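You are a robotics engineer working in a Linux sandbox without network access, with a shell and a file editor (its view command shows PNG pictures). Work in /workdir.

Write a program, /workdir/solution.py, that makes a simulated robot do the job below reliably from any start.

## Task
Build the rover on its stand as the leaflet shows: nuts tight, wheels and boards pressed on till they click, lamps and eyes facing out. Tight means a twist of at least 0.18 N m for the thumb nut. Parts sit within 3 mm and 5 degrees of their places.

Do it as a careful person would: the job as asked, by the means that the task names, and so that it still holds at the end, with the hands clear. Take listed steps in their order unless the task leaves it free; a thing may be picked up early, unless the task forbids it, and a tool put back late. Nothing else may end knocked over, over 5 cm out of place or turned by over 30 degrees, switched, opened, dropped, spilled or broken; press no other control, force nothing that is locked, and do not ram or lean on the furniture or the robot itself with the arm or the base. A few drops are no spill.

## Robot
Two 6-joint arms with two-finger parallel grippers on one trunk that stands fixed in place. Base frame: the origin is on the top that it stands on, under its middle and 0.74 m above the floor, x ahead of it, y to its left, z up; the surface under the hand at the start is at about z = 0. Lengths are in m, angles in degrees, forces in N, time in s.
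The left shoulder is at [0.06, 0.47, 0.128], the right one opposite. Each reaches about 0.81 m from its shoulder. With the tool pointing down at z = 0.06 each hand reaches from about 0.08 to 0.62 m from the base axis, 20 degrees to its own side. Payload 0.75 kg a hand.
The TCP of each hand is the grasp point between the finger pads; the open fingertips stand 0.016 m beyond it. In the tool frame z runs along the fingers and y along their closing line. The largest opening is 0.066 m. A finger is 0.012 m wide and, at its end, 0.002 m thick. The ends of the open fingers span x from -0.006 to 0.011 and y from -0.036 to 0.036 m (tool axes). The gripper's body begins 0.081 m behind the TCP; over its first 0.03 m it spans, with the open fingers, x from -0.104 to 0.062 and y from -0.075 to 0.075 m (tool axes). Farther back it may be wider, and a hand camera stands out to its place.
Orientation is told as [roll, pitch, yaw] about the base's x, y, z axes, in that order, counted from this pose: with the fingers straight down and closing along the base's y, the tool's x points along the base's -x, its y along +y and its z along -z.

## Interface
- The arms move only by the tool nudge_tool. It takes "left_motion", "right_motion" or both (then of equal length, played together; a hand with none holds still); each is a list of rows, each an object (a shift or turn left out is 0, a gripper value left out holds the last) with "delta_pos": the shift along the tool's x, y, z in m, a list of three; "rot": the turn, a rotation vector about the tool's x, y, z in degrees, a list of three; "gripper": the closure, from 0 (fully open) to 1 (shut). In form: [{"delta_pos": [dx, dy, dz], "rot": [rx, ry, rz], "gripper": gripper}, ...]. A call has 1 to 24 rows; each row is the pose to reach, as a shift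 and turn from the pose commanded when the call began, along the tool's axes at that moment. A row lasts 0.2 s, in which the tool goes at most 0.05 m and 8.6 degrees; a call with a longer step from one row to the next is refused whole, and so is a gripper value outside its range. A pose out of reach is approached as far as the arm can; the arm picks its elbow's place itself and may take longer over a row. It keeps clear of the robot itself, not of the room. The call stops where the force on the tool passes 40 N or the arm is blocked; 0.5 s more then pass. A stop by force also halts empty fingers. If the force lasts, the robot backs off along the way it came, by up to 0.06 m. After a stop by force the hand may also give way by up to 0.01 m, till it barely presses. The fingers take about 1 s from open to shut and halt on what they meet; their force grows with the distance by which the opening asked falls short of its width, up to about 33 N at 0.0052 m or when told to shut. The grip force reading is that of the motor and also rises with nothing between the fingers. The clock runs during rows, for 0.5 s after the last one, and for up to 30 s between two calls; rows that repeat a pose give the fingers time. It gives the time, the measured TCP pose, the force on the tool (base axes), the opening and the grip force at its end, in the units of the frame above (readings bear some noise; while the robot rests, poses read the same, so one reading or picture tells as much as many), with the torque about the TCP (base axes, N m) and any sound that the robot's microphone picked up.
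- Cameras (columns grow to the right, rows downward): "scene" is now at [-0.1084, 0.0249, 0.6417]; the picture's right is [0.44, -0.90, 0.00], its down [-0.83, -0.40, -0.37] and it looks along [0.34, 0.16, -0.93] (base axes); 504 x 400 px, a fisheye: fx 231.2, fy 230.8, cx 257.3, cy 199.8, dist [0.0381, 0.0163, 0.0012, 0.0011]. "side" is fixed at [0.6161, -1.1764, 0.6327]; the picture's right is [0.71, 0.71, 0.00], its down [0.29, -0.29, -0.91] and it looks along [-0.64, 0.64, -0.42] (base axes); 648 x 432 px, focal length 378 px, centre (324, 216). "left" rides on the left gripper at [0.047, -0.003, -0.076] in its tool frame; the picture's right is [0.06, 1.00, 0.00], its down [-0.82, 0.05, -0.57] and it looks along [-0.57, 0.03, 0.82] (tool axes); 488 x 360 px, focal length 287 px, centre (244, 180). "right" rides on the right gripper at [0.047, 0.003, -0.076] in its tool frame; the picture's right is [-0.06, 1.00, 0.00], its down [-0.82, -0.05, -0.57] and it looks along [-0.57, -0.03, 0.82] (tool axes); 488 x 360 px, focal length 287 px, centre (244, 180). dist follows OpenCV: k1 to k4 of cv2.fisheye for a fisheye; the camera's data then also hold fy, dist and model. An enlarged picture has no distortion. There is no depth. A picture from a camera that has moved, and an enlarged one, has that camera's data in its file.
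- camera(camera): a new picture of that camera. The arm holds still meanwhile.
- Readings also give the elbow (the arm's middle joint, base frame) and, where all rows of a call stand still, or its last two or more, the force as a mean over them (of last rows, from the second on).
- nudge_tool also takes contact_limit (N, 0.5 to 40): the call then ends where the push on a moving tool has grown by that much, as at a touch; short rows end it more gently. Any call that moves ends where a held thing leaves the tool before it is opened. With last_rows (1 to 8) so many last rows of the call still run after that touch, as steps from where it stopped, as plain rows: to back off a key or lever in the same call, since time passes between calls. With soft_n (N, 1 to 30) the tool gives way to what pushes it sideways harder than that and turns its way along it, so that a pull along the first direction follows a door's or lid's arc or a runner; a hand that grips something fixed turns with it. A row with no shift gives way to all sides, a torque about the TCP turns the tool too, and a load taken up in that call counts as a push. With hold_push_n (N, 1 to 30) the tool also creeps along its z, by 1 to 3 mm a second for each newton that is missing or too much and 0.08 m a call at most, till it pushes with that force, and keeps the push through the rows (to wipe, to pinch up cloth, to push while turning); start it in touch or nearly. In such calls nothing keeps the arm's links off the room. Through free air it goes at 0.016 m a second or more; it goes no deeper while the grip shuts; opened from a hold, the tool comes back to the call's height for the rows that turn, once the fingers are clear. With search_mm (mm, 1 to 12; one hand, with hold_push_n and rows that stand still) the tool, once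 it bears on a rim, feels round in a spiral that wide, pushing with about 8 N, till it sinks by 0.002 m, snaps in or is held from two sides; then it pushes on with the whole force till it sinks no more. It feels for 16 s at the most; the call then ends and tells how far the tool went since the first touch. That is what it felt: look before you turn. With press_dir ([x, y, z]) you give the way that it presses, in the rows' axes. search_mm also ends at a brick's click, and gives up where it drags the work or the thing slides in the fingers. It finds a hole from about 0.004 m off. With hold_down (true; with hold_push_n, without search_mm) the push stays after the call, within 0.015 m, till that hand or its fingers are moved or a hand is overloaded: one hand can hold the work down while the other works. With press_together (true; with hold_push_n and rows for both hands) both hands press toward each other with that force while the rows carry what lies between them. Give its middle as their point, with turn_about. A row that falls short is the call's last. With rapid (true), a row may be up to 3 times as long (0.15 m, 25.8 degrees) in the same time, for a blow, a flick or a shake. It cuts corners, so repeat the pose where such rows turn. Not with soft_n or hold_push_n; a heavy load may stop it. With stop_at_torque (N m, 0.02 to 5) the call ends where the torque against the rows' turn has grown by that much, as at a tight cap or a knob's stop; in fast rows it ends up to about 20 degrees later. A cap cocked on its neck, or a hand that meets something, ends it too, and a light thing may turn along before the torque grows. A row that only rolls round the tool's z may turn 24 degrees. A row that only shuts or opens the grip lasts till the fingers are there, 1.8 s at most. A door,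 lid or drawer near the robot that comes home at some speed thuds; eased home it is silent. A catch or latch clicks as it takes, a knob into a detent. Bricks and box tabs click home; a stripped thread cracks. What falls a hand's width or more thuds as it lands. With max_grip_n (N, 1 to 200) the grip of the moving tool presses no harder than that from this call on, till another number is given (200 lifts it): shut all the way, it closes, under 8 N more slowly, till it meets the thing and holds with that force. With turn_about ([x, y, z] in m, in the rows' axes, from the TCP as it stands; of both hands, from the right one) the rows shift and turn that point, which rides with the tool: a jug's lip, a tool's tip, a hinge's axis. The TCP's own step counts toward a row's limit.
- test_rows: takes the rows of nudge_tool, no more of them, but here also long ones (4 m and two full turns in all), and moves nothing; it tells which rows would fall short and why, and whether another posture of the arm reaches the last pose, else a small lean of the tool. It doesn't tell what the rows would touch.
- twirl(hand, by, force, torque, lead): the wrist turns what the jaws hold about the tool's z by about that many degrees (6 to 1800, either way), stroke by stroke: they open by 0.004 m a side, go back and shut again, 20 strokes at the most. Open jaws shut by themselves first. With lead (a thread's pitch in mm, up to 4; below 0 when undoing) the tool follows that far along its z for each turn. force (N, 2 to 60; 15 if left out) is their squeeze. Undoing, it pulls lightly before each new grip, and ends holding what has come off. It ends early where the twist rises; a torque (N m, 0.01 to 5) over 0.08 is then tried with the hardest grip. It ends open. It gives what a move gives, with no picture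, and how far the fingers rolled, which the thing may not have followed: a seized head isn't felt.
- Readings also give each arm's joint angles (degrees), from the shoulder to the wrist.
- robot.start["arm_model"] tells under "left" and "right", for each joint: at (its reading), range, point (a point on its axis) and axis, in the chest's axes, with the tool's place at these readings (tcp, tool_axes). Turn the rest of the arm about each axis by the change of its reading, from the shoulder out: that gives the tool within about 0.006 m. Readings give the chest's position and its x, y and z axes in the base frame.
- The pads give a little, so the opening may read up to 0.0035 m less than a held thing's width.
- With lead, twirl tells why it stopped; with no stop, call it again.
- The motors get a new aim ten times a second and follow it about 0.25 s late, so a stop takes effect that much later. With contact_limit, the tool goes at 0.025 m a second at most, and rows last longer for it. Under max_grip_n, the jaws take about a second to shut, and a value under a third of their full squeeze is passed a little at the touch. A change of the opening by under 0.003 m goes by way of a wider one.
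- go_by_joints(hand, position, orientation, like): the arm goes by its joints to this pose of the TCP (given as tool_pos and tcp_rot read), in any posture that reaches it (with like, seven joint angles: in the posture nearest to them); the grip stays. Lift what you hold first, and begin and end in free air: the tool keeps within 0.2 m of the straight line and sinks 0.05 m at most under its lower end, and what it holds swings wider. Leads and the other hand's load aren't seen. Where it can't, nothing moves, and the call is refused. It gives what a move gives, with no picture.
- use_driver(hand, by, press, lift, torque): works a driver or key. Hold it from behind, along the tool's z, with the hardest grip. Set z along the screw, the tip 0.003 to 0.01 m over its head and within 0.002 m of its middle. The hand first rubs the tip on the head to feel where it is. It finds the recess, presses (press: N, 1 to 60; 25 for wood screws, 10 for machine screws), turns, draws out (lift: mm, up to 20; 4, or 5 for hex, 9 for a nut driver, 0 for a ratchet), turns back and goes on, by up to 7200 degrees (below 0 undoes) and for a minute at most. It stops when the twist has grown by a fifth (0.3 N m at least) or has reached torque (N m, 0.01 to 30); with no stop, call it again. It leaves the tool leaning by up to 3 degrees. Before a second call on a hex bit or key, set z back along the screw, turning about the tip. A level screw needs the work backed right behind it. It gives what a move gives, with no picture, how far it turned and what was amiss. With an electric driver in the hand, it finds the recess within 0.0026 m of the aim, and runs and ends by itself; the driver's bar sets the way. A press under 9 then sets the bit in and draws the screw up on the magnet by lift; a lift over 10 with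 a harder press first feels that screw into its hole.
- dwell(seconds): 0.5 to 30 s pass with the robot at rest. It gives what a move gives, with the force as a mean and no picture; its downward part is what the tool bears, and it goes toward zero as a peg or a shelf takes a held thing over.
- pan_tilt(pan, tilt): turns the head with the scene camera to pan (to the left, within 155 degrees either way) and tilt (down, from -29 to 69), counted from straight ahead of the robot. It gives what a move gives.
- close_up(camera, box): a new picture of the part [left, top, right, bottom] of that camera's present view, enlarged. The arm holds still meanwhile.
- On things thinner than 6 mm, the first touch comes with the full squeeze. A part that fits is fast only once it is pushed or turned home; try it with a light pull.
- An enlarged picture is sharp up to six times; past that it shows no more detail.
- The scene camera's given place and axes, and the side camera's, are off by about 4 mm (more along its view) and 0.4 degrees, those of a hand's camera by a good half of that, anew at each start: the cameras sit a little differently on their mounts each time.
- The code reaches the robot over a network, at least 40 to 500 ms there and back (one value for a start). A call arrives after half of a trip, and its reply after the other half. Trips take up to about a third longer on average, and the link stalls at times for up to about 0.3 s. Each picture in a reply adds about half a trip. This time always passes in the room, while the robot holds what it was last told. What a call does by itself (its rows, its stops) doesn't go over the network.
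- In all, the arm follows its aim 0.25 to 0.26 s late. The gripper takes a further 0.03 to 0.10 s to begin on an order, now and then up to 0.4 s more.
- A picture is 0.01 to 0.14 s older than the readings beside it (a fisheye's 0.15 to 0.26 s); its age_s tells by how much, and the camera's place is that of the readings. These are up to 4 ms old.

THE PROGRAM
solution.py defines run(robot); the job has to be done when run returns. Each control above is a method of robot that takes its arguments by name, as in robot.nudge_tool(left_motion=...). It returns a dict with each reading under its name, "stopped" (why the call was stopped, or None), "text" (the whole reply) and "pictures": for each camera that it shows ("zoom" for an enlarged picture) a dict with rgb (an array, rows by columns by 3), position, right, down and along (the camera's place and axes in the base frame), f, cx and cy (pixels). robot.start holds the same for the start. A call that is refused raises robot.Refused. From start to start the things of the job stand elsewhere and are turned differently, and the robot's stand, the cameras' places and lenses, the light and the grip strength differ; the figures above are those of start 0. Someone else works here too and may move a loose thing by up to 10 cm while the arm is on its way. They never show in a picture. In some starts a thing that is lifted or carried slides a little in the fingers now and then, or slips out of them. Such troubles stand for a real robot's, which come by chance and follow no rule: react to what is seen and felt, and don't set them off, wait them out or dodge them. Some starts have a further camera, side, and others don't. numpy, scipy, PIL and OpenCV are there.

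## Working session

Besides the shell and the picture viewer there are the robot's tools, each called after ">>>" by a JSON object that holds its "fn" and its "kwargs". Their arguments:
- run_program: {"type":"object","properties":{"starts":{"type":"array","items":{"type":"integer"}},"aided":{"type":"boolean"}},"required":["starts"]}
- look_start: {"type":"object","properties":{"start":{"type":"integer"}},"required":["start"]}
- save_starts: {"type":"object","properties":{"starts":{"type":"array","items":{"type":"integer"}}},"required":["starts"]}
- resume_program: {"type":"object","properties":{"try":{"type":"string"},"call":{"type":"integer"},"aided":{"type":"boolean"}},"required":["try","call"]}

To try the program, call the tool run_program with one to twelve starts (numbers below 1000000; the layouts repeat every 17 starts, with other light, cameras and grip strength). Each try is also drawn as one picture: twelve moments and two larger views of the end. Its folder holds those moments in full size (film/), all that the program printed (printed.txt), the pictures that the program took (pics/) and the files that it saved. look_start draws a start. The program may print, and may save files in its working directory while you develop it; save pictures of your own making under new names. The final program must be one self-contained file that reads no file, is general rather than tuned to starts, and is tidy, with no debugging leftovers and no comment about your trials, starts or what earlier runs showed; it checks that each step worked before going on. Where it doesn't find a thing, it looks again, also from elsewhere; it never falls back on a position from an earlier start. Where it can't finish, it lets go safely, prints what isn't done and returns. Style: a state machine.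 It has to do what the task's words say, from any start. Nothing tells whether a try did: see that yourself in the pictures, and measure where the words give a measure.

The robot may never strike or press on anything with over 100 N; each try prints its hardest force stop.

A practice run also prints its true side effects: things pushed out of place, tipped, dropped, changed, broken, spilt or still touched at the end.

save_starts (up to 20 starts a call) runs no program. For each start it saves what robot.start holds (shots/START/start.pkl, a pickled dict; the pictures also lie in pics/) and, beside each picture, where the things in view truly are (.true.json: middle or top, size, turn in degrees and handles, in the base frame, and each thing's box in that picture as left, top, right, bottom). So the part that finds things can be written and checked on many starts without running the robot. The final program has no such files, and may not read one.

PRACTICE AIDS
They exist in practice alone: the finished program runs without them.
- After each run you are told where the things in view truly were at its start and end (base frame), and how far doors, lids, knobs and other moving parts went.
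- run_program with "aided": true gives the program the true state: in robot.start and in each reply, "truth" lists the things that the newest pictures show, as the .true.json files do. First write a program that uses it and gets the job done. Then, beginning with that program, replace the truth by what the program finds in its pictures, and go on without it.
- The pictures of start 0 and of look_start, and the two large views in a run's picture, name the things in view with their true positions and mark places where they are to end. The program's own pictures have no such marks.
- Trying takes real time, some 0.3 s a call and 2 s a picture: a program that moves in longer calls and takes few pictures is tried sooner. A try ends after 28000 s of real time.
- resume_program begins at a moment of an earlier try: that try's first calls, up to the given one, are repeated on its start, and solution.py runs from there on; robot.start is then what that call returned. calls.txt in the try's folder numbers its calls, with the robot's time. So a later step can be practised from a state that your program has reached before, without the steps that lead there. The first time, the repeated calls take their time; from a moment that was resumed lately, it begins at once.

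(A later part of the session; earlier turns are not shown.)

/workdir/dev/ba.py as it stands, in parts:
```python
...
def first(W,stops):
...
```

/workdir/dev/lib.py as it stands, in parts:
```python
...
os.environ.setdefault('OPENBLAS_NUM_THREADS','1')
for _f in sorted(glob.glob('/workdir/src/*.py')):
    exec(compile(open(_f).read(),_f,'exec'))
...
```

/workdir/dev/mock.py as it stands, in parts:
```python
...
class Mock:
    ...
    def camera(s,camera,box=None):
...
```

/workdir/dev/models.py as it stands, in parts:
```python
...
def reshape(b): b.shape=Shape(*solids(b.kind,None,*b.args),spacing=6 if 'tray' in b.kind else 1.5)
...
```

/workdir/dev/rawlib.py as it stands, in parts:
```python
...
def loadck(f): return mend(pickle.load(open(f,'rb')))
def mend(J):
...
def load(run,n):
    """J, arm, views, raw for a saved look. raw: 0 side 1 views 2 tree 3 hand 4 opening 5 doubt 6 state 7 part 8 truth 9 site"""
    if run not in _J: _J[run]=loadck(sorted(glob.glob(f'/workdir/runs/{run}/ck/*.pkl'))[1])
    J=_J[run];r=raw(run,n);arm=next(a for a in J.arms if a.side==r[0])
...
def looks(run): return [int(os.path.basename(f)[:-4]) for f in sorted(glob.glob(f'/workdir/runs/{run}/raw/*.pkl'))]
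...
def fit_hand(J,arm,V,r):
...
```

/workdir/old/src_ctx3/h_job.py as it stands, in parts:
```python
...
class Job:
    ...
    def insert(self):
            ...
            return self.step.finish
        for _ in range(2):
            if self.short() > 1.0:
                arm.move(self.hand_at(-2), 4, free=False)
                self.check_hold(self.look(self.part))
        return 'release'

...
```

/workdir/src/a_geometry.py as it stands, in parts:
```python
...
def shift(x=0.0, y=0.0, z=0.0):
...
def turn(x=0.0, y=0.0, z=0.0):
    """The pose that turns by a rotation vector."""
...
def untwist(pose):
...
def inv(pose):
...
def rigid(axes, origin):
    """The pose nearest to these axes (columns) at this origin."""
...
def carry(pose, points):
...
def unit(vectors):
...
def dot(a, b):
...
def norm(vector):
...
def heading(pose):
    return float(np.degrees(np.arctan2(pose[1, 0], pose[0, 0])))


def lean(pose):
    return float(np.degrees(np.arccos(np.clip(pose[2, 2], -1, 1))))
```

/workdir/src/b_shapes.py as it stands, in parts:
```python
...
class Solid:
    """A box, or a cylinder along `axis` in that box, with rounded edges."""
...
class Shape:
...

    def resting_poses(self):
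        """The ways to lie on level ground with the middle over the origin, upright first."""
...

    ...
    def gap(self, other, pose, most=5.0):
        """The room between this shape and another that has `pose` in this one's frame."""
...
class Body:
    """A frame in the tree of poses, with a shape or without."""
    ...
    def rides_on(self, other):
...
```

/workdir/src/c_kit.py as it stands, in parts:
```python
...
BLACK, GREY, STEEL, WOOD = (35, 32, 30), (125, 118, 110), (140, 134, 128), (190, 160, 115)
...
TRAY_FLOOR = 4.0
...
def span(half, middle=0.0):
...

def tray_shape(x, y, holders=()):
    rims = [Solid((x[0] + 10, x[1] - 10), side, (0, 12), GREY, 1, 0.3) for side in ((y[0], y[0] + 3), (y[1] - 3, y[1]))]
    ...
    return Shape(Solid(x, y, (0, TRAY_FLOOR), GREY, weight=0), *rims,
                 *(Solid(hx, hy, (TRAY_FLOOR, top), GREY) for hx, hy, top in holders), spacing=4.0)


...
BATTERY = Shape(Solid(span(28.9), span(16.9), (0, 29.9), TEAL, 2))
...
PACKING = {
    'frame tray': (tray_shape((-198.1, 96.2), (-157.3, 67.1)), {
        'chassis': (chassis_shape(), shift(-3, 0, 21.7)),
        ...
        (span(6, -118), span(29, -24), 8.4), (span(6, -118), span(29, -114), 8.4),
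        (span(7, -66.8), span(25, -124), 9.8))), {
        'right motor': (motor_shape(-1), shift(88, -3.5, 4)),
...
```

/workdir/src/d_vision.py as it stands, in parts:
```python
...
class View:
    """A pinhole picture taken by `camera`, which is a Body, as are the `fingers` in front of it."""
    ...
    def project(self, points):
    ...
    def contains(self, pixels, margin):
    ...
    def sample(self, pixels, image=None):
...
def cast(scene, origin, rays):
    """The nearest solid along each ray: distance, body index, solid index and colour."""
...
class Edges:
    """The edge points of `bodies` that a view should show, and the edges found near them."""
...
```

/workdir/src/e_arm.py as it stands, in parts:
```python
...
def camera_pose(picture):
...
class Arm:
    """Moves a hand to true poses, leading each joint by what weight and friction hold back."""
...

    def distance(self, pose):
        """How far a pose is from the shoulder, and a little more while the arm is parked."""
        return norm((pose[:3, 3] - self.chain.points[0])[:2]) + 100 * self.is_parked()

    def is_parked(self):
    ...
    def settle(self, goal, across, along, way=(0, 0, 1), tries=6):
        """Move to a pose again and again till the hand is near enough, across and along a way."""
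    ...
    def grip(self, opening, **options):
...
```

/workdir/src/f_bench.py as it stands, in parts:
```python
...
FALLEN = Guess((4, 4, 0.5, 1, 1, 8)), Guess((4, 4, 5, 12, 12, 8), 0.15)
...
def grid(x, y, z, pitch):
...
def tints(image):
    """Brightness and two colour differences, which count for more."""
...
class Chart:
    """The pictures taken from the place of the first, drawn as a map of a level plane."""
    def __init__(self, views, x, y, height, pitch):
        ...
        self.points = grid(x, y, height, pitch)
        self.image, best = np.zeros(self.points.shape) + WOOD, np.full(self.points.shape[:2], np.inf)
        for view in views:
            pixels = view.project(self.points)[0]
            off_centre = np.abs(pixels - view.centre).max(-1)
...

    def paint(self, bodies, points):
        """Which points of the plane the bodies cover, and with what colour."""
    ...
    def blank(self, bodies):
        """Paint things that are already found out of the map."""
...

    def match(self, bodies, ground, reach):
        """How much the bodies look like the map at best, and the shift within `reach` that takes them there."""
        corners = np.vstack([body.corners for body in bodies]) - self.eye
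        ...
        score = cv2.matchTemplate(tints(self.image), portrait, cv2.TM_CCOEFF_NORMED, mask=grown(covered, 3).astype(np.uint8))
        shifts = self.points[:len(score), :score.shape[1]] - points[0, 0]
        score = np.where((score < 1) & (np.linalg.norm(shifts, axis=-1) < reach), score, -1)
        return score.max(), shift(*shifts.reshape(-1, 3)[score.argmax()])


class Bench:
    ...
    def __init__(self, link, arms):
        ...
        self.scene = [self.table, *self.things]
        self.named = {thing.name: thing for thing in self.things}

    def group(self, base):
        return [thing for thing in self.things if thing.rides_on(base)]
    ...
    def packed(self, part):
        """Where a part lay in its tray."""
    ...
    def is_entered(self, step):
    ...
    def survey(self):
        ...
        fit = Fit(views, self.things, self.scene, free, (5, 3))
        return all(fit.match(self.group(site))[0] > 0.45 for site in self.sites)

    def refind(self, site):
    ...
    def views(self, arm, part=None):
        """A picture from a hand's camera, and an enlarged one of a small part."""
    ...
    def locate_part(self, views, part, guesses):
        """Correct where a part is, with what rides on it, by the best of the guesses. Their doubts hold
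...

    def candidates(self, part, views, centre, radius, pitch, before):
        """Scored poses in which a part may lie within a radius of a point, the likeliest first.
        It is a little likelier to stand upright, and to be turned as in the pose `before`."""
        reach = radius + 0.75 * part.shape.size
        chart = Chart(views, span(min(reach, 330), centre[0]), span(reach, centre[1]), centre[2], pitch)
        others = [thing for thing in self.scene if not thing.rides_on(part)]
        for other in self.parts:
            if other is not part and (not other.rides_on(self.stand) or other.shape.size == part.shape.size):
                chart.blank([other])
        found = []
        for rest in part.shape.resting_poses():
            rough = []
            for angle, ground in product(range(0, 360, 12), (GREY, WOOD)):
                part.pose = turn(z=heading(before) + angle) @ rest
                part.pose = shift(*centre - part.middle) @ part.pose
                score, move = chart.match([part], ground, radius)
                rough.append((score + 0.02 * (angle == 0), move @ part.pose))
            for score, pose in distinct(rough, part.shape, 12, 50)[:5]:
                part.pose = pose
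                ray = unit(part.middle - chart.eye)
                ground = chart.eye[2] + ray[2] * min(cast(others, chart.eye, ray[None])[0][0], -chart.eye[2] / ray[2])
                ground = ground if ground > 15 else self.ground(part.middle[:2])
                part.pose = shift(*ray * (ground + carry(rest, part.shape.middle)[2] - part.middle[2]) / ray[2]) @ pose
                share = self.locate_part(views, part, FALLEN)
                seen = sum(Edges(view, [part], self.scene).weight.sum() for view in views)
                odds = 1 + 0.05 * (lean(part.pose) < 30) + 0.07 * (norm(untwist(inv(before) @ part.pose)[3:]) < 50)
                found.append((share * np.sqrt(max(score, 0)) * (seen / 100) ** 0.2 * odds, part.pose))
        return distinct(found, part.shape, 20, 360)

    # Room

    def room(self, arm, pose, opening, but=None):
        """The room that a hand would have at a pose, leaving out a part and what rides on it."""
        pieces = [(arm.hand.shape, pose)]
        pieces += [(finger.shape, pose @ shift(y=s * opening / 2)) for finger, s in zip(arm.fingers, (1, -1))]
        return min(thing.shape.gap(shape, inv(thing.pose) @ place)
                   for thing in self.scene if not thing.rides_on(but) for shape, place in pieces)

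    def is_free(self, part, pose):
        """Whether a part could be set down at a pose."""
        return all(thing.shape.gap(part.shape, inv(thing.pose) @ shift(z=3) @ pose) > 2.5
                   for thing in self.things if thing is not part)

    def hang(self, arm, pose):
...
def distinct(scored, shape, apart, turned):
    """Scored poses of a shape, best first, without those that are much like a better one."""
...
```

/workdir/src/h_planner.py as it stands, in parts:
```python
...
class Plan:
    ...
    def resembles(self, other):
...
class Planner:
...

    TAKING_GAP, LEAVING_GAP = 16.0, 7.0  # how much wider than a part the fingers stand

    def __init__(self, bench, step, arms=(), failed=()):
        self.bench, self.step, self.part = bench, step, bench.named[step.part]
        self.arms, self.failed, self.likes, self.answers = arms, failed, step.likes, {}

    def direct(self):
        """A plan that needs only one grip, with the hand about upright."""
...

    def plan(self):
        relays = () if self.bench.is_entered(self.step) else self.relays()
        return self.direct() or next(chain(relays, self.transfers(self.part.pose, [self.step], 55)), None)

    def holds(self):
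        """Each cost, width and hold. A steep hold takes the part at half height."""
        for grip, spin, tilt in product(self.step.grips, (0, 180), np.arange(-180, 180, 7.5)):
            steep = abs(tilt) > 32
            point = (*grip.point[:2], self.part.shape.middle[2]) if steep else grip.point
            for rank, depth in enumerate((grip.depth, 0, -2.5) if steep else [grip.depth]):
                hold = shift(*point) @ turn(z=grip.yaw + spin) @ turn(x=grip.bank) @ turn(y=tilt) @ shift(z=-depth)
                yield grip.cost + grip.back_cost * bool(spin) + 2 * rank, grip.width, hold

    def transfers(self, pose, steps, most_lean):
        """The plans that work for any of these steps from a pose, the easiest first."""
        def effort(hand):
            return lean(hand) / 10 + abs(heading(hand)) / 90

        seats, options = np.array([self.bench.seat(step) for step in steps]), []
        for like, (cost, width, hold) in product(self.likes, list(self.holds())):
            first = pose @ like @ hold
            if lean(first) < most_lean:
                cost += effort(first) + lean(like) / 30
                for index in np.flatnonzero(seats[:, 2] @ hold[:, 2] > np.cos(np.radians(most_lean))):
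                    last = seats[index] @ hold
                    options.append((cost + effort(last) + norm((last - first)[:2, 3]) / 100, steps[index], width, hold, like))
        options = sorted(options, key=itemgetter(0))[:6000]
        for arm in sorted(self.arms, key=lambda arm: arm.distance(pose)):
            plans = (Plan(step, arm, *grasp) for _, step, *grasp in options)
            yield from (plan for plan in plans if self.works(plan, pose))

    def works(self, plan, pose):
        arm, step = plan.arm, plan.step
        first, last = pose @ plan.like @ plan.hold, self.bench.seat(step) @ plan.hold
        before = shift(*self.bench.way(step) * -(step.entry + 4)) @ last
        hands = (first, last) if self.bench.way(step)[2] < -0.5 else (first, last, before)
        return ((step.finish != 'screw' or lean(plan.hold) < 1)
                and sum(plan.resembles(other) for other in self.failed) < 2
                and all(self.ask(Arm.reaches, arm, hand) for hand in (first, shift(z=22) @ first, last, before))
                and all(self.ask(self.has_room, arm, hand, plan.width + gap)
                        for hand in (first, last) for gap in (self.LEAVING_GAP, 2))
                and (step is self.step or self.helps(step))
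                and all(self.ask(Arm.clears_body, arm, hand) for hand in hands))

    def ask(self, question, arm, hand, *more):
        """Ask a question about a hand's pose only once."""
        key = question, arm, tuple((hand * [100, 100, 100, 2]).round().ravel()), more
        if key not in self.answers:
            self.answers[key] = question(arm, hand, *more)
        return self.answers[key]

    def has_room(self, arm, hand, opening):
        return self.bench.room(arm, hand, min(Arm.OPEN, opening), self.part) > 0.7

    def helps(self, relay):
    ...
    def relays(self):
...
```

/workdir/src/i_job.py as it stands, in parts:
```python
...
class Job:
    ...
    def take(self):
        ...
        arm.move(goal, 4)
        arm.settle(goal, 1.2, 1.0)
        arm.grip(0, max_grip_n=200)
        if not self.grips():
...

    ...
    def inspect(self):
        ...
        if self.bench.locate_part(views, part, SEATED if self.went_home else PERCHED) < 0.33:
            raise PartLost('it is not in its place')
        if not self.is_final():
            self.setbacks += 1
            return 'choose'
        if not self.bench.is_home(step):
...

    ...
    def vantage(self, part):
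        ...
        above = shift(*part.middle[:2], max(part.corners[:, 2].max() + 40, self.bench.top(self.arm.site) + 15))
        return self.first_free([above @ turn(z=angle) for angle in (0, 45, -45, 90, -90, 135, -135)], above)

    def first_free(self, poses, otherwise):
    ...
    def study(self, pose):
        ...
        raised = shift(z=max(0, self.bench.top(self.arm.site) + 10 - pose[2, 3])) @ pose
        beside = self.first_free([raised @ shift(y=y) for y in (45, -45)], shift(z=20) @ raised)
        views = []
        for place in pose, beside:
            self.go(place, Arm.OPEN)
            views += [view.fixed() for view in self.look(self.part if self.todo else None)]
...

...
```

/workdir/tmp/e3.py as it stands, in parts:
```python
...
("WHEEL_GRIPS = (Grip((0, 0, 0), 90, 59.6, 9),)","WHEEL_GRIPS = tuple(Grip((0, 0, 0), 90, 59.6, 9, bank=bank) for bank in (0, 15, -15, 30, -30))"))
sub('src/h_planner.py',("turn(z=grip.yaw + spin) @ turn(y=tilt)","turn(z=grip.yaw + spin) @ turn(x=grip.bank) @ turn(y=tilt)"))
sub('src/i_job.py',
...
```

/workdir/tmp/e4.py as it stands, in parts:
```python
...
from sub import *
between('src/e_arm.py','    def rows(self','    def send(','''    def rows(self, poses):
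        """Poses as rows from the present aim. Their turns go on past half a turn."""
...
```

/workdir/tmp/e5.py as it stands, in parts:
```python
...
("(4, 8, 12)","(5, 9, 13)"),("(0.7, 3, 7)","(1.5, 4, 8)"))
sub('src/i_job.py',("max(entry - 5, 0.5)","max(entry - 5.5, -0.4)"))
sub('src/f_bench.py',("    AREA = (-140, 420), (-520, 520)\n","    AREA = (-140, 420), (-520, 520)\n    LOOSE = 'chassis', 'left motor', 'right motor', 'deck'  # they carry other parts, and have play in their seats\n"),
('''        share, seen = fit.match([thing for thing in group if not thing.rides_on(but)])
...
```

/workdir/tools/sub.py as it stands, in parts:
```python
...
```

```bash
cd /workdir/tools && python3 - <<'E'
from sub import *
sub('src/c_kit.py',
("def tray_shape(x, y, holders=()):","def tray_shape(x, y, holders, weight):"),
("*(Solid(hx, hy, (TRAY_FLOOR, top), GREY) for hx, hy, top in holders), spacing=4.0)","*(Solid(hx, hy, (TRAY_FLOOR, top), GREY, weight=weight) for hx, hy, top in holders), spacing=4.0)"),
("tray_shape((-198.1, 96.2), (-157.3, 67.1)), {","""tray_shape((-198.1, 96.2), (-157.3, 67.1), (
        (span(4, 23), span(30), 21.7), (span(4, -27), span(30), 21.7),
        (span(4, 39), span(24, -103), 13.7), (span(4, -25), span(24, -103), 13.7),
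        (span(2.3, -167), span(2.3, -61), 12), (span(2.3, -167), span(2.3, -113), 12)), 0.01), {"""),
("(span(7, -66.8), span(25, -124), 9.8))), {","(span(7, -66.8), span(25, -124), 9.8)), 1), {"))
sub('src/f_bench.py',
("""        self.image, best = np.zeros(self.points.shape) + WOOD, np.full(self.points.shape[:2], np.inf)
""","""        self.image, best = np.zeros(self.points.shape) + WOOD, np.full(self.points.shape[:2], np.inf)
        self.interest = np.ones(best.shape, np.float32)
"""),
("""    def match(self, bodies, ground, reach):
""","""    def compare(self, earlier, bodies):
        \"\"\"Lose interest in what looks as on an earlier map, unless one of the bodies lay there.\"\"\"
        change = np.linalg.norm(cv2.GaussianBlur(tints(self.image - earlier.image), (0, 0), 1), axis=-1)
        self.interest[:] = np.maximum(np.clip(change / 10 - 0.5, 0, 1), self.paint(bodies, self.points)[0])

    def match(self, bodies, ground, reach):
"""),
("""        shifts = self.points[:len(score)""","""        score = np.where(score < 1, score, 0) * cv2.matchTemplate(self.interest, np.float32(covered / covered.sum()), cv2.TM_CCORR)
        shifts = self.points[:len(score)"""),
("np.where((score < 1) & (np.linalg.norm(shifts, axis=-1) < reach), score, -1)","np.where(np.linalg.norm(shifts, axis=-1) < reach, score, -1)"),
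("np.where(score < 1, score, 0) *","np.where(np.abs(score) < 1, score, 0) *"),
("""        self.named = {thing.name: thing for thing in self.things}
""","""        self.named = {thing.name: thing for thing in self.things}
        self.first_views, self.first_parts = [], []
"""),
("""        return all(fit.match(self.group(site))[0] > 0.45 for site in self.sites)
""","""        self.first_views, self.first_parts = views, [Body(part.name, None, part.pose, part.shape) for part in self.parts]
        return all(fit.match(self.group(site))[0] > 0.45 for site in self.sites)
"""),
("""        return all(thing.shape.gap(part.shape, inv(thing.pose) @ shift(z=3) @ pose) > 2.5
                   for thing in self.things if thing is not part)
""","""        return self.clearance(part, shift(z=3) @ pose) > 2.5

    def clearance(self, part, pose):
        return min(thing.shape.gap(part.shape, inv(thing.pose) @ pose) for thing in self.things if not thing.rides_on(part))
"""))
between('src/f_bench.py',"    def candidates(","    # Room\n",'''    def candidates(self, part, views, centre, radius, pitch, before):
        """Scored poses in which a part may lie within a radius of a point, the likeliest first.
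        It is a little likelier to stand upright, and to be turned as in the pose `before`."""
        reach = radius + 0.75 * part.shape.size
        plane = span(min(reach, 330), centre[0]), span(reach, centre[1]), centre[2], pitch
        chart, found = Chart(views, *plane), []
        if views[0].camera.rides_on(self.head):
            chart.compare(Chart(self.first_views, *plane), self.first_parts)
        for other in self.parts:
            if other is not part and (not other.rides_on(self.stand) or other.shape.size == part.shape.size):
                chart.blank([other])
        for score, pose in self.lookalikes(part, chart, centre, radius, heading(before)):
            for part.pose in self.landings(part, pose, chart.eye):
                share = self.locate_part(views, part, FALLEN)
                seen = sum(Edges(view, [part], self.scene).weight.sum() for view in views)
                sunk = max(0, self.ground(part.middle[:2]) - part.shape.lowest(part.pose) - 2)
                odds = (1 + 0.05 * (lean(part.pose) < 30) + 0.07 * (norm(untwist(inv(before) @ part.pose)[3:]) < 50)
                        + 0.25 * self.label(part, views)) / (1 + (sunk / 6) ** 2)
                found.append((share * np.sqrt(score) * (seen / 100) ** 0.2 * odds, part.pose))
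        return distinct(found, part.shape, 20, 360)

    def lookalikes(self, part, chart, centre, radius, first_angle):
        """For each way in which a part can lie, the scored poses in which it looks most like the map."""
        rests, scored = [part.pose], []
        for rest in np.eye(4), *part.shape.resting_poses():
            if all(norm((rest - other)[2, :3]) > 0.06 for other in rests):
                rests.append(turn(z=first_angle) @ rest)
        for rest in rests:
            rough = []
            for angle, ground in product(range(0, 360, 12), (GREY, WOOD)):
                part.pose = turn(z=angle) @ rest
                part.pose = shift(*centre - part.middle) @ part.pose
                score, move = chart.match([part], ground, radius)
                rough.append((max(score, 0) + 0.02 * (angle == 0), move @ part.pose))
            scored += distinct(rough, part.shape, 12, 50)[:5]
        best = max(score for score, _ in scored)
        return [(score, pose) for score, pose in scored if score > 0.5 * best]

    def landings(self, part, pose, eye):
        """The pose, shifted along the line of sight onto whatever is there, and onto the ground."""
        middle = carry(pose, part.shape.middle)
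        upward = (eye - middle) / (eye - middle)[2]
        low = shift(*upward * (self.ground(middle[:2]) - part.shape.lowest(pose))) @ pose
        rise = next((rise for rise in range(0, 110, 2) if self.clearance(part, shift(*upward * rise) @ low) > -0.7), 0)
        return [shift(*upward * rise) @ low] + [low] * (rise > 2)

    def label(self, part, views):
        """1 if the views show the print on the battery's top, -1 if that face is plain, else 0."""
        if part.shape is not BATTERY:
            return 0
        points, contrasts = carry(part.pose, grid(span(20), span(10), BATTERY.hi[2], 1)), []
        for view in views:
            eye, pixels = view.camera.pose[:3, 3], view.project(points)[0]
            rays = unit(points.reshape(-1, 3) - eye)
            if (rays @ part.pose[:3, 2]).max() < -0.3 and view.contains(pixels, 2).all():
                if not cast([part, *self.scene, *view.fingers], eye, rays)[1].any():
                    red = np.log(view.sample(pixels)[..., 0] + 10)
                    contrasts.append(np.median(np.abs(red - cv2.GaussianBlur(red, (0, 0), 3))))
        return int(np.sign(max(contrasts) - 0.03)) if contrasts else 0

''')
sub('src/b_shapes.py',("    def resting_poses(self):","""    def lowest(self, pose):
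        return carry(pose, self.corner)[:, 2].min()

    def resting_poses(self):"""))
E
cd ../dev; cat > m.py <<'E'
from rawlib import *
import lib
med=np.median
C=[]
class NP:
    def __getattr__(s,n):
        if n=='median':
            def f(*a,**k): C.append(med(*a,**k));return C[-1]
            return f
        return getattr(np,n)
lib.np=NP()
for d in sorted(glob.glob('/workdir/runs/02[349]_start*')):
    run=os.path.basename(d);o=[]
    ns=sorted({int(os.path.basename(f)[:4]) for f in glob.glob(d+'/ov/*battery_insp*')+glob.glob(d+'/ov/*battery_sea*')}&set(looks(run)))
    for n in ns:
        J,arm,V,r=load(run,n);fit_hand(J,arm,V,r);C.clear();J.bench.label(J.bench.named['battery'],V);o.append('/'.join('%d'%(c*1000) for c in C) or '-')
    print(run,*o)
E
python3 m.py
```

```text
023_start1 169/163 -
023_start10 154/164 -
023_start11 147/145 -
023_start12 191/182 -
023_start16 232/239 -
023_start4 147/155 -
023_start5 223/231 -
023_start7 214/220 -
023_start8 145/140 -
023_start9 170/168 -
024_start1 178/182 -
024_start10 160/156 -
024_start13 147/147 -
024_start14 153/155 -
024_start15
024_start17 177/180 -
024_start19 160/169 -
024_start20 226/237 -
024_start4 157/174 -
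024_start6
029_start2
029_start21 154/164 -
029_start23 149/144 -
029_start25 147/146 -
029_start26 170/179 -
029_start28 147/135 -
029_start29 - - 10/12 - 12/12 - 11/12 - - - - - 13/14 -
029_start3 182/198 40/46 44/59 - - - - - -
029_start32 149/148 -
029_start33 228/251 -
029_start5
029_start7 200/204 196/210 198/197 149/153 -
```

```bash
cd /workdir/tools && python3 - <<'E'
from sub import *
between('src/f_bench.py',"            if (rays @ part.pose[:3, 2]).max() < -0.3","    # Room\n",'''            seen = (rays @ part.pose[:3, 2] < -0.3) & view.contains(pixels, 2).ravel()
            seen &= cast([part, *self.scene, *view.fingers], eye, rays)[1] == 0
            if seen.mean() > 0.6:
                red = np.log(view.sample(pixels)[..., 0] + 10)
                contrasts.append(np.median(np.abs(red - cv2.GaussianBlur(red, (0, 0), 3)).ravel()[seen]))
        return int(np.sign(max(contrasts) - 0.06)) if contrasts else 0

''')
E
cd ../dev; python3 m.py | tail -14
cat > cand.py <<'E'
# replays saved candidates() calls. usage: cand.py RUNGLOB [regex of part] [h]  (h: head only)
from rawlib import *
import lib
sys.path.insert(0,'/workdir/tools')
from show import tile
import json
def first_views(B,run):
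    from PIL import Image
    fs=sorted(glob.glob(f'/workdir/runs/{run}/pics/*.json'));k=next(i for i,f in enumerate(fs) if 'scene' in f and 'zoom' in fs[i+1] and 'zoom' in fs[i+3]);P=[]
    for f in fs[k:k+4]:
        p=json.load(open(f));p['rgb']=np.array(Image.open(f[:-5]+'.png').convert('RGB'));P.append(p)
    B.first_views=[View(p,Body('zoom',B.head,inv(camera_pose(P[0]))@camera_pose(p))) for p in P[1:]]
    B.first_parts=[Body(p.name,None,B.packed(p),p.shape) for p in B.parts]
def one(f):
    run=f.split('/')[-3];J,a=pickle.load(open(f,'rb'));mend(J);B=J.bench;part,views=a[:2];head=views[0].camera.rides_on(B.head)
    if len(sys.argv)>2 and not re.search(sys.argv[2],part.name+f[-7:-3]) or (len(sys.argv)>3 and not head): return
    if not getattr(B,'first_views',None): first_views(B,run);part.pose=a[5]
    elif hasattr(J,'entry_pose'): part.pose=J.entry_pose
    t=time.time();C=B.candidates(*a);im=gam(views[0].rgb)
    for (s,p),c in zip(C,((0,255,0),(255,0,255))):
        part.pose=p;e=Edges(views[0],[part],[part],3)
        for q in e.pixels: cv2.circle(im,tuple((q*16).astype(int).tolist()),8,c,-1,cv2.LINE_AA,4)
    name=f'{run[9:]} {f[-7:-3]} {part.name}'
    return name+(' H' if head else '  ')+' %.0fs '%(time.time()-t)+' '.join(' '.join(f'{s:.2f} {carry(p,part.shape.middle).round().astype(int)} {untwist(p)[3:].round().astype(int)};'.split()) for s,p in C[:2]),im,name
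if __name__=='__main__':
    from multiprocessing import Pool
    with Pool(2) as P: O=[o for o in P.map(one,sorted(glob.glob(f'/workdir/runs/{sys.argv[1]}/raw/cand*.pk')),1) if o]
    for o in O: print(o[0])
    tile([o[1] for o in O[:24]],[o[2] for o in O[:24]],'/workdir/tmp/a.png',min(6,len(O)),.55 if len(O)>3 else 1)
E
time python3 cand.py '029_start*' . h
```

```text
024_start4 157/174 147/157
024_start6
029_start2
029_start21 154/164 135/134
029_start23 149/144 111/105
029_start25 147/146 149/142
029_start26 170/179 159/145
029_start28 147/135 144/135
029_start29 - - 10/12 21/21 12/12 18/15 11/12 15/14 - - - - 13/14 20/17
029_start3 182/198 40/46 44/59 - 30/45 - 28/41 - 28/41
029_start32 149/148 133/124
029_start33 228/251 213/231
029_start5
029_start7 200/204 196/210 198/197 149/153 136/127
2 0051 chassis H 31s 0.78 [190 277 40] [0 0 4]; 0.51 [173 264 37] [180 7 0];
29 0394 battery H 12s 0.75 [ 30 270 21] [-54 90 -89];
29 0571 battery H 14s 0.53 [180 13 53] [-90 6 -6]; 0.49 [201 11 29] [ 4 90 -3];
3 0052 chassis H 28s 0.73 [196 287 39] [ 0 0 -1]; 0.24 [219 290 30] [-1 7 22];
3 0155 right motor H 8s 0.82 [ 231 -224 15] [ 0 0 -4]; 0.42 [ 199 -219 25] [ 5 180 -2];
3 0235 left motor H 8s 0.81 [ 228 -285 15] [ 0 0 -4]; 0.35 [ 196 -291 23] [ 0 2 175];
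3 0259 left motor H 11s 0.79 [ 241 -223 15] [-2 0 -5]; 0.38 [ 207 -212 34] [ -6 71 -12];
3 0335 right wheel H 8s 0.75 [ 223 -353 34] [ 1 -1 -3]; 0.19 [ 239 -368 13] [90 -3 -3];
3 0429 left wheel H 9s 0.81 [ 131 -345 42] [ 0 2 176]; 0.30 [ 213 -354 34] [ 1 0 23];
3 0517 rear spacer H 10s 0.53 [ 29 174 27] [ 6 -4 -2]; 0.18 [ 40 288 38] [-65 74 -69];
3 0616 front spacer H 8s 0.57 [ 12 204 15] [-36 -71 -75]; 0.02 [133 298 12] [ -1 -90 -1];
3 0631 front spacer H 7s 0.63 [ 13 204 12] [ 19 -121 -121];
3 0646 front spacer H 9s 0.62 [ 13 204 12] [ 19 -120 -122];
3 0661 front spacer H 8s 0.63 [ 13 204 12] [ 19 -120 -122];
3 0676 front spacer H 9s 0.63 [ 13 204 12] [ 19 -120 -122];
3 0723 battery H 12s 0.85 [ 63 307 19] [ 0 -1 179]; 0.29 [ 67 292 33] [ -2 -90 -2];
3 0744 battery H 65s 0.80 [ 62 305 21] [ 0 -8 179]; 0.45 [167 4 17] [ 7 124 125];
3 0759 battery H 15s 0.31 [192 190 21] [ 2 126 127]; 0.25 [183 185 44] [-54 60 76];
3 0774 battery H 13s 0.31 [192 190 21] [ 2 126 127]; 0.21 [182 187 38] [-76 -1 -6];
3 0789 battery H 13s 0.30 [192 190 21] [ 2 126 127]; 0.25 [183 185 45] [-54 60 76];
3 0837 rear nut H 7s 0.69 [ 77 175 11] [ 0 0 -2];
3 0913 front nut H 8s 0.71 [ 79 225 11] [ 0 0 -2];
5 0050 chassis H 29s 0.70 [164 287 39] [ 0 0 -1]; 0.29 [121 274 78] [-79 -78 -62];
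7 0050 chassis H 27s 0.72 [166 284 39] [ 0 0 -2]; 0.52 [150 271 37] [-179 1 2];
7 0314 right motor H 9s 0.81 [ 238 -211 15] [-1 0 2]; 0.44 [ 206 -209 25] [ -5 180 -2];
7 0405 right motor H 15s 0.75 [188 -90 53] [ -2 -10 -8]; 0.63 [160 -76 50] [ -5 116 112];
7 0425 right motor H 58s 0.85 [188 -90 53] [ -2 -10 -9]; 0.70 [ 223 -308 15] [179 -9 0];
7 0456 left motor H 12s 0.80 [ 223 -308 15] [-1 0 -6]; 0.42 [ 195 -317 15] [ 0 1 173];
7 0497 left motor H 12s 0.79 [ 222 -309 15] [-1 0 -4]; 0.45 [ 193 -318 15] [ 0 -1 175];
7 0614 left motor H 16s 0.78 [199 -11 54] [-12 -4 -7]; 0.67 [218 -12 14] [-13 -4 -8];
7 0692 rear spacer H 8s 0.51 [ -3 175 27] [ 5 -2 -3]; 0.21 [ 10 288 40] [ 71 -69 -73];
7 0773 rear spacer H 9s 0.42 [181 -65 64] [ 68 -75 -79]; 0.24 [245 -16 17] [ 9 180 0];
7 0916 front spacer H 8s 0.49 [ -2 227 27] [ 6 -3 -1]; 0.13 [131 221 12] [ -2 -90 -2];
7 1026 front spacer H 14s 0.45 [ 67 -30 8] [-90 9 -3]; 0.44 [191 -11 16] [ 69 -73 -77];
7 1046 front spacer H 56s 0.46 [190 -11 16] [ -6 -90 -6]; 0.13 [163 323 21] [ 0 0 40];
7 1202 battery H 11s 0.87 [ 26 306 20] [ 2 0 -1]; 0.31 [ 33 292 33] [ 0 -89 -1];
7 1223 battery H 51s 0.80 [ 26 306 20] [ 2 0 -1]; 0.48 [161 13 79] [-129 3 -125];
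7 1471 rear nut H 8s 0.67 [ 45 182 11] [ 0 0 -2];
7 1639 front nut H 8s 0.68 [ 47 231 11] [ 0 0 -2];
7 1697 front nut H 13s 0.40 [162 52 13] [-89 8 -8]; 0.34 [145 -45 63] [-51 58 -87];
7 1725 front nut H 47s 0.54 [297 -46 7] [ 0 0 81];
real	6m27.736s
user	11m49.402s
sys	0m4.490s
```

```bash
cd /workdir/tools && python3 - <<'E'
from sub import *
between('src/f_bench.py',"    def landings(","    def label(",'''    def landings(self, part, pose, eye):
        """The pose, shifted along the line of sight till the part first touches something, and till it
        reaches what lies behind its middle. On the stand, where a part may be let in, also the pose itself."""
        middle = carry(pose, part.shape.middle)
        ray = unit(middle - eye)
        behind = eye[2] + ray[2] * cast([thing for thing in self.scene if not thing.rides_on(part)], eye, ray[None])[0][0]
        low = (behind if behind > 15 else self.ground(middle[:2])) - part.shape.lowest(pose)
        rises = [next((rise for rise in low + np.arange(40, 0, -2)
                       if self.clearance(part, shift(*ray * (rise - 2) / ray[2]) @ pose) < -0.7), low)]
        for rise in [low, 0] if behind > 15 and middle[2] > 30 else [low]:
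            if min(abs(rise - other) for other in rises) > 3:
                rises.append(rise)
        return [shift(*ray * rise / ray[2]) @ pose for rise in rises]

''')
sub('src/h_planner.py',
("""        relays = () if self.bench.is_entered(self.step) else self.relays()
        return self.direct() or next(chain(relays, self.transfers(self.part.pose, [self.step], 55)), None)
""","""        \"\"\"The simplest plan. In a corner, the fingers may graze what lies beside the part.\"\"\"
        for self.least_room in 0.7, -1.5:
            plan = self.direct() or next(self.detours(), None)
            if plan:
                return plan
        return None

    def detours(self):
        \"\"\"Plans that set the part more upright, that lean the hand far, or that only carry it into the open.\"\"\"
        part, loose = self.part, not self.bench.is_entered(self.step)
        askew, rests = self.askew(part.pose), part.shape.resting_poses()
        if loose:
            better = [rest for rest in rests if lean(rest) < max(25, askew - 45)]
            yield from self.relays([self.bench.packed(part), *self.free_poses(better, [part.middle[:2], *self.SPOTS])])
        yield from self.transfers(part.pose, [self.step], 55)
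        if loose and askew > 25:
            nearest = max(rests, key=lambda rest: max(dot(rest[2, :3], (part.pose @ like)[2, :3]) for like in self.likes))
            spots = [spot for spot in self.SPOTS if norm(spot - part.middle[:2]) > 40]
            yield from self.relays(self.free_poses([nearest], spots), looking_ahead=True)
"""),
("""    TAKING_GAP, LEAVING_GAP = 16.0, 7.0  # how much wider than a part the fingers stand
""","""    TAKING_GAP, LEAVING_GAP = 16.0, 7.0  # how much wider than a part the fingers stand
    SPOTS = list(product((110, 170, 230), range(-240, 241, 60)))  # where a part may be set down
"""),
("""step.likes, {}
""","""step.likes, {}
        self.least_room = 0.7
"""),
("""                and all(self.ask(self.has_room, arm, hand, plan.width + gap)
""","""                and all(self.ask(self.room, arm, hand, plan.width + gap) > self.least_room
"""),
("""    def has_room(self, arm, hand, opening):
        return self.bench.room(arm, hand, min(Arm.OPEN, opening), self.part) > 0.7
""","""    def room(self, arm, hand, opening):
        return self.bench.room(arm, hand, min(Arm.OPEN, opening), self.part)
"""))
E
sed -n '/def helps/,$p' ../src/h_planner.py
```

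```text
    def helps(self, relay):
        """Whether a relay sets the part more upright, or where it can be taken to its seat."""
        if relay not in self.answers:
            self.answers[relay] = self.askew(self.part.pose) > 25 or any(self.transfers(self.bench.seat(relay), [self.step], 32))
        return self.answers[relay]

    def askew(self, pose):
        return min(lean(pose @ like) for like in self.likes)

    def relays(self):
        """The plans that set the part down to take it anew: where it was packed, or on free ground."""
        bench, part = self.bench, self.part
        rests = [rest for rest in part.shape.resting_poses() if lean(rest) < max(25, self.askew(part.pose) - 45)]
        spots = [part.middle[:2], *product((110, 170, 230), range(-240, 241, 60))]
        poses = [shift(*spot, bench.ground(spot)) @ turn(z=angle) @ rest
                 for spot, rest, angle in product(spots, rests, range(0, 360, 45))]
        poses = [bench.packed(part), *(pose for pose in poses if bench.is_free(part, pose))]
        yield from self.transfers(part.pose, [self.setting_down(pose) for pose in poses], 55 if self.askew(part.pose) > 25 else 32)

    def setting_down(self, pose):
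        site = self.bench.site_near(pose[:3, 3])
        return replace(self.step, base=site.name, seat=inv(site.pose) @ pose, entry=8, finish='lower', way=(0, 0, -1))
```

```bash
cd /workdir/tools && python3 - <<'E'
from sub import *
between('src/h_planner.py',"    def direct(self):","    def holds(self):",'''    def plan(self):
        """The simplest plan. In a corner, the fingers may graze what lies beside the part."""
        plan = self.direct() or next(self.detours(), None)
        self.least_room = -1.5
        return plan or self.direct() or next(self.detours(), None)

    def direct(self):
        """A plan that needs only one grip, with the hand about upright."""
        bench, step, part = self.bench, self.step, self.part
        if bench.is_entered(step):
            part.pose, self.likes = rigid(bench.seat(step)[:3, :3], part.pose[:3, 3]), step.likes[:1]
        return next(self.transfers(part.pose, [step], 32), None)

    def detours(self):
        """Plans that set the part down more upright, that lean the hand far, or that just carry it into the open."""
        pose, here, loose = self.part.pose, self.part.middle[:2], not self.bench.is_entered(self.step)
        if loose:
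            relays = [self.setting_down(self.bench.packed(self.part)), *self.relays(self.better_rests(pose), [here, *self.SPOTS])]
            yield from self.transfers(pose, relays, 55 if self.askew(pose) > 25 else 32)
        yield from self.transfers(pose, [self.step], 55)
        if loose and self.askew(pose) > 25:
            rests = [rest for rest in self.rests if any(dot(rest[2, :3], (pose @ like)[2, :3]) > 0.7 for like in self.likes)]
            yield from self.transfers(pose, self.relays(rests, self.SPOTS), 55)

''')
between('src/h_planner.py',"    def transfers(self","    def ask(self",'''    def transfers(self, pose, steps, most_lean):
        """The plans that work for any of these steps from a pose, the easiest first."""
        def effort(hands):
            way = np.linalg.norm((hands - firsts)[:, :2, 3], axis=1)
            return np.where(lean(hands) < most_lean, lean(hands) / 10 + np.abs(heading(hands)) / 90 + way / 100, np.inf)

        grasps = [(cost + lean(like) / 30, width, hold, like) for like, (cost, width, hold)
                  in product(self.likes, self.holds()) if lean(pose @ like @ hold) < most_lean]
        if not grasps or not steps:
            return
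        costs, _, holds, likes = map(np.array, zip(*grasps))
        firsts = pose @ likes @ holds
        costs = costs + effort(firsts) + [effort(self.bench.seat(step) @ holds) for step in steps]
        order = np.unravel_index(np.argsort(costs, axis=None, kind='stable')[:np.isfinite(costs).sum()], costs.shape)
        for arm in sorted(self.arms, key=lambda arm: arm.distance(pose)):
            usable = np.ones(len(grasps), bool)
            for step, grasp in zip(*order):
                if usable[grasp]:
                    plan = Plan(steps[step], arm, *grasps[grasp][1:])
                    usable[grasp] = self.can_take(plan, firsts[grasp])
                    if usable[grasp] and self.can_put(plan):
                        usable[grasp] = self.ask(Arm.clears_body, arm, firsts[grasp])
                        if usable[grasp]:
                            yield plan

    def can_take(self, plan, hand):
        return (sum(plan.resembles(other) for other in self.failed) < 2 and self.has_room(plan, hand)
                and all(self.ask(Arm.reaches, plan.arm, pose) for pose in (hand, shift(z=22) @ hand)))

    def can_put(self, plan):
        step, way = plan.step, self.bench.way(plan.step)
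        hand = self.bench.seat(step) @ plan.hold
        hands = hand, shift(*way * -(step.entry + 4)) @ hand
        return ((step.finish != 'screw' or lean(plan.hold) < 1) and self.has_room(plan, hand)
                and all(self.ask(Arm.reaches, plan.arm, pose) for pose in hands)
                and (step is self.step or self.ask(self.helps, None, self.bench.seat(step)))
                and all(self.ask(Arm.clears_body, plan.arm, pose) for pose in (hands[:1] if way[2] < -0.5 else hands)))

''')
between('src/h_planner.py',"    def room(self","    def setting_down(",'''    def has_room(self, plan, hand):
        return all(self.ask(self.bench.room, plan.arm, hand, min(Arm.OPEN, plan.width + gap), self.part) > self.least_room
                   for gap in (self.LEAVING_GAP, 2))

    def helps(self, _, pose):
        """Whether the part is more upright at a pose, or can from there be set upright or taken to its seat."""
        if self.askew(self.part.pose) > max(25, self.askew(pose) + 10):
            return True
        if self.askew(pose) > 25:
            return any(self.transfers(pose, self.relays(self.better_rests(pose), [pose[:2, 3]]), 55))
        return any(self.transfers(pose, [self.step], 32))

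    def askew(self, pose):
        return min(lean(pose @ like) for like in self.likes)

    def better_rests(self, pose):
        return [rest for rest in self.rests if lean(rest) < max(25, self.askew(pose) - 45)]

    def relays(self, rests, spots):
        """The steps that set the part down on free ground, to take it anew."""
        poses = (shift(*spot, self.bench.ground(spot)) @ turn(z=angle) @ rest
                 for spot, rest, angle in product(spots, rests, range(0, 360, 45)))
        return [self.setting_down(pose) for pose in poses if self.bench.is_free(self.part, pose)]

''')
sub('src/h_planner.py',("        self.least_room = 0.7\n","        self.rests, self.least_room = self.part.shape.resting_poses(), 0.7\n"),
("""    def ask(self, question, arm, hand, *more):
        \"\"\"Ask a question about a hand's pose only once.\"\"\"
        key = question, arm, tuple((hand * [100, 100, 100, 2]).round().ravel()), more
        if key not in self.answers:
            self.answers[key] = question(arm, hand, *more)
""","""    def ask(self, question, *about):
        \"\"\"Ask a question about much the same pose only once.\"\"\"
        key = question, *(tuple((a * [100, 100, 100, 2]).round().ravel()) if np.ndim(a) else a for a in about)
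        if key not in self.answers:
            self.answers[key] = question(*about)
"""),("self.ask(self.helps, None, ","self.ask(self.helps, "),("def helps(self, _, pose)","def helps(self, pose)"))
sub('src/a_geometry.py',("float(np.degrees(np.arctan2(pose[1, 0], pose[0, 0])))","np.degrees(np.arctan2(pose[..., 1, 0], pose[..., 0, 0]))"),
("float(np.degrees(np.arccos(np.clip(pose[2, 2], -1, 1))))","np.degrees(np.arccos(np.clip(pose[..., 2, 2], -1, 1)))"))
sub('src/i_job.py',
("""        arm.settle(goal, 1.2, 1.0)
        arm.grip(0""","""        for _ in range(2):
            arm.settle(goal, 1.2, 1.0, tries=3)
            if (inv(goal) @ arm.hand.pose)[2, 3] > 3.5:
                raise PartLost('the fingers meet something')
        arm.grip(0"""),
("""            raise PartLost('it is not in its place')
""","""            raise PartLost('it is not in its place')
        if self.bench.label(part, views) < 0:
            raise PartLost('it lies the wrong way up')
"""),
("""        return self.first_free([above @ turn(z=angle) for angle in (0, 45, -45, 90, -90, 135, -135)], above)
""","""        return self.first_free([above @ turn(z=angle) @ shift(x=-back * part.shape.size)
                                for angle, back in product((0, 45, -45, 90, -90, 135, -135), (0.25, 0.1))], above)
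"""),
("""        beside = self.first_free([raised @ shift(y=y) for y in (45, -45)], shift(z=20) @ raised)
        views = []
        for place in pose, beside:
""","""        sides = sorted((raised @ shift(y=y) for y in (45, -45)), key=lambda side: -min(self.arm.span(side), 170))
        views = []
        for place in pose, self.first_free(sides, shift(z=20) @ raised):
"""))
sub('src/e_arm.py',("""    def distance(self, pose):
        \"\"\"How far a pose is from the shoulder, and a little more while the arm is parked.\"\"\"
        return norm((pose[:3, 3] - self.chain.points[0])[:2]) + 100 * self.is_parked()
""","""    def span(self, pose):
        \"\"\"How far a pose is from the shoulder, as seen from above.\"\"\"
        return norm((pose[:3, 3] - self.chain.points[0])[:2])

    def distance(self, pose):
        \"\"\"The span, and a little more while the arm is parked.\"\"\"
        return self.span(pose) + 100 * self.is_parked()
"""))
E
cat ../dev/dry.py
```

```text
# plan every step offline on logged surveys
from lib import *
class Replay:
    Refused=KeyError
    def __init__(s,L): s.L=L;s.start=L[0][2];s.i=2
    def camera(s,**k): s.i+=1;return s.L[s.i-1][2]
    close_up=camera
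    def test_rows(s,**k): return {'text':'every'}
def job(st):
    L=pickle.load(open(f'/workdir/runs/008_start{st}/log.pkl','rb'));J=Job(Replay(L));assert J.bench.survey();return J
def solve(J,step):
    o='';part=J.bench.named[step.part]
    for _ in range(4):
        p=Planner(J.bench,step).plan()
        if not p: o+='NONE';break
        part.local=part.local@p.like;a=part.pose@p.hold;part.parent=J.bench.named[p.step.base];part.local=p.step.seat;b=part.pose@p.hold
        o+=f'{p.arm.side[0]}{heading(a):.0f}/{lean(a):.0f}>{heading(b):.0f}/{lean(b):.0f}'.replace('/0','')+('' if p.width==step.grips[0].width else '*')
        if p.step is step: break
        o+='@%.0f,%.0f;'%tuple(part.pose[:2,3])
    part.parent=J.bench.named[step.base];part.local=step.seat
    return o
if __name__=='__main__':
  for st in map(int,sys.argv[1:]):
    J=job(st);t=time.time();o=[''.join(w[:3] for w in s.part.split())+':'+solve(J,s) for s in LEAFLET]
    print(st,'%.0fs'%(time.time()-t),' '.join(o),flush=True)
```

```bash
cd /workdir/dev && cat lib.py | head -8; sed -i "s#'/workdir/src/\*.py'#os.environ.get('SRC','/workdir/src')+'/*.py'#" lib.py; cat > plans.py <<'E'
# plans at the saved 'choose' moments. usage: plans.py RUNGLOB
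from rawlib import *
Arm.may_pass=lambda *a:True
for d in sorted(glob.glob('/workdir/runs/'+sys.argv[1])):
    o=[];t=time.time()
    for f in sorted(glob.glob(d+'/ck/*.pkl')):
        J=loadck(f)
        if J.state!='choose' or not J.todo or J.lost: continue
        step=next(s for s in LEAFLET if s.part==J.todo[0].part)
        if len(sys.argv)>2 and not re.search(sys.argv[2],f): continue
        p=Planner(J.bench,step,J.arms).plan()
        if not p: o.append('NONE');continue
        a=J.part.pose@p.like@p.hold;b=J.bench.seat(p.step)@p.hold
        o.append(f'{p.arm.side[0]}{heading(a):.0f}/{lean(a):.0f}>{heading(b):.0f}/{lean(b):.0f}'.replace('/0','')+('' if p.step is step else '@%.0f,%.0f,%.0f'%tuple(b[:3,3])))
    print(d[-8:],'%.0fs'%(time.time()-t),*o)
E
(SRC=/workdir/old/src_029 python3 plans.py '029_start2[135]' > /tmp/o1 &  python3 plans.py '029_start2[135]' > /tmp/o2; wait); cat /tmp/o1 /tmp/o2; python3 plans.py 029_start3 0624
```

```text
import os,glob
os.environ.setdefault('OPENBLAS_NUM_THREADS','1')
for _f in sorted(glob.glob('/workdir/src/*.py')):
    exec(compile(open(_f).read(),_f,'exec'))
import pickle,sys,time
sys.path.insert(0,'/workdir/tools')
from show import tile,gam
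cv2.setNumThreads(1)
_start21 15s l5>31 l5>31 l5>31 r5>31 r5>31 r5>31 r5>31 r-85>-59 r-85>-59 l5>-14 l5>-14 l-85>-59 l5>31 l5>31 l5>31 r5>30 r5>29 r29>29 r5>29 r5>29 r5>-61 r5>120 r-90>120 r-60>-60 r5>30
_start23 12s l3>19 l3>19 l3>19 r-9>19 r-9>19 r-9>19 r-9>19 r-99>-71 r-99>-71 l3>19 l3>19 l-87>-71 l3>19 l3>19 l3>19 r-9>18 r-9>18 r-9>18 r17>17 r-9>18 r-9>-72 r-9>108 r-9>18
_start25 15s l-6>15 l-6>15 l-6>15 r-3>15 r-3>15 r-3>15 r-3>15 r-93>-75 r-93>-75 l-6>15 l-6>15 l-96/8>-75/8 l-6>15 l15>15 l-6>15 l-6>15 r-3>14 r-3>14 r14>14 r-3>14 r14>14 r-3>14 r-3>-76 r-3>104 r90>-76 r-3>14
_start21 14s l5>31 l5>31 l5>31 r5>31 r5>31 r5>31 r5>31 r-85>-59 r-85>-59 l5>-14 l5>-14 l-85>-59 l5>31 l5>31 l5>31 r5>30 r5>29 r29>29 r5>29 r5>29 r5>-61 r5>120 r-90>120 r-60>-60 r5>30
_start23 13s l3>19 l3>19 l3>19 r-9>19 r-9>19 r-9>19 r-9>19 r-99>-71 r-99>-71 l3>19 l3>19 l-87>-71 l3>19 l3>19 l3>19 r-9>18 r-9>18 r-9>18 r17>17 r-9>18 r-9>-72 r-9>108 r-9>18
_start25 16s l-6>15 l-6>15 l-6>15 r-3>15 r-3>15 r-3>15 r-3>15 r-93>-75 r-93>-75 l-6>15 l-6>15 l-96/8>-75/8 l-6>15 l15>15 l-6>15 l-6>15 r-3>14 r-3>14 r14>14 r-3>14 r14>14 r-3>14 r-3>-76 r-3>104 r90>-76 r-3>14
9_start3 15s l-75/4>-0@110,240,15
```

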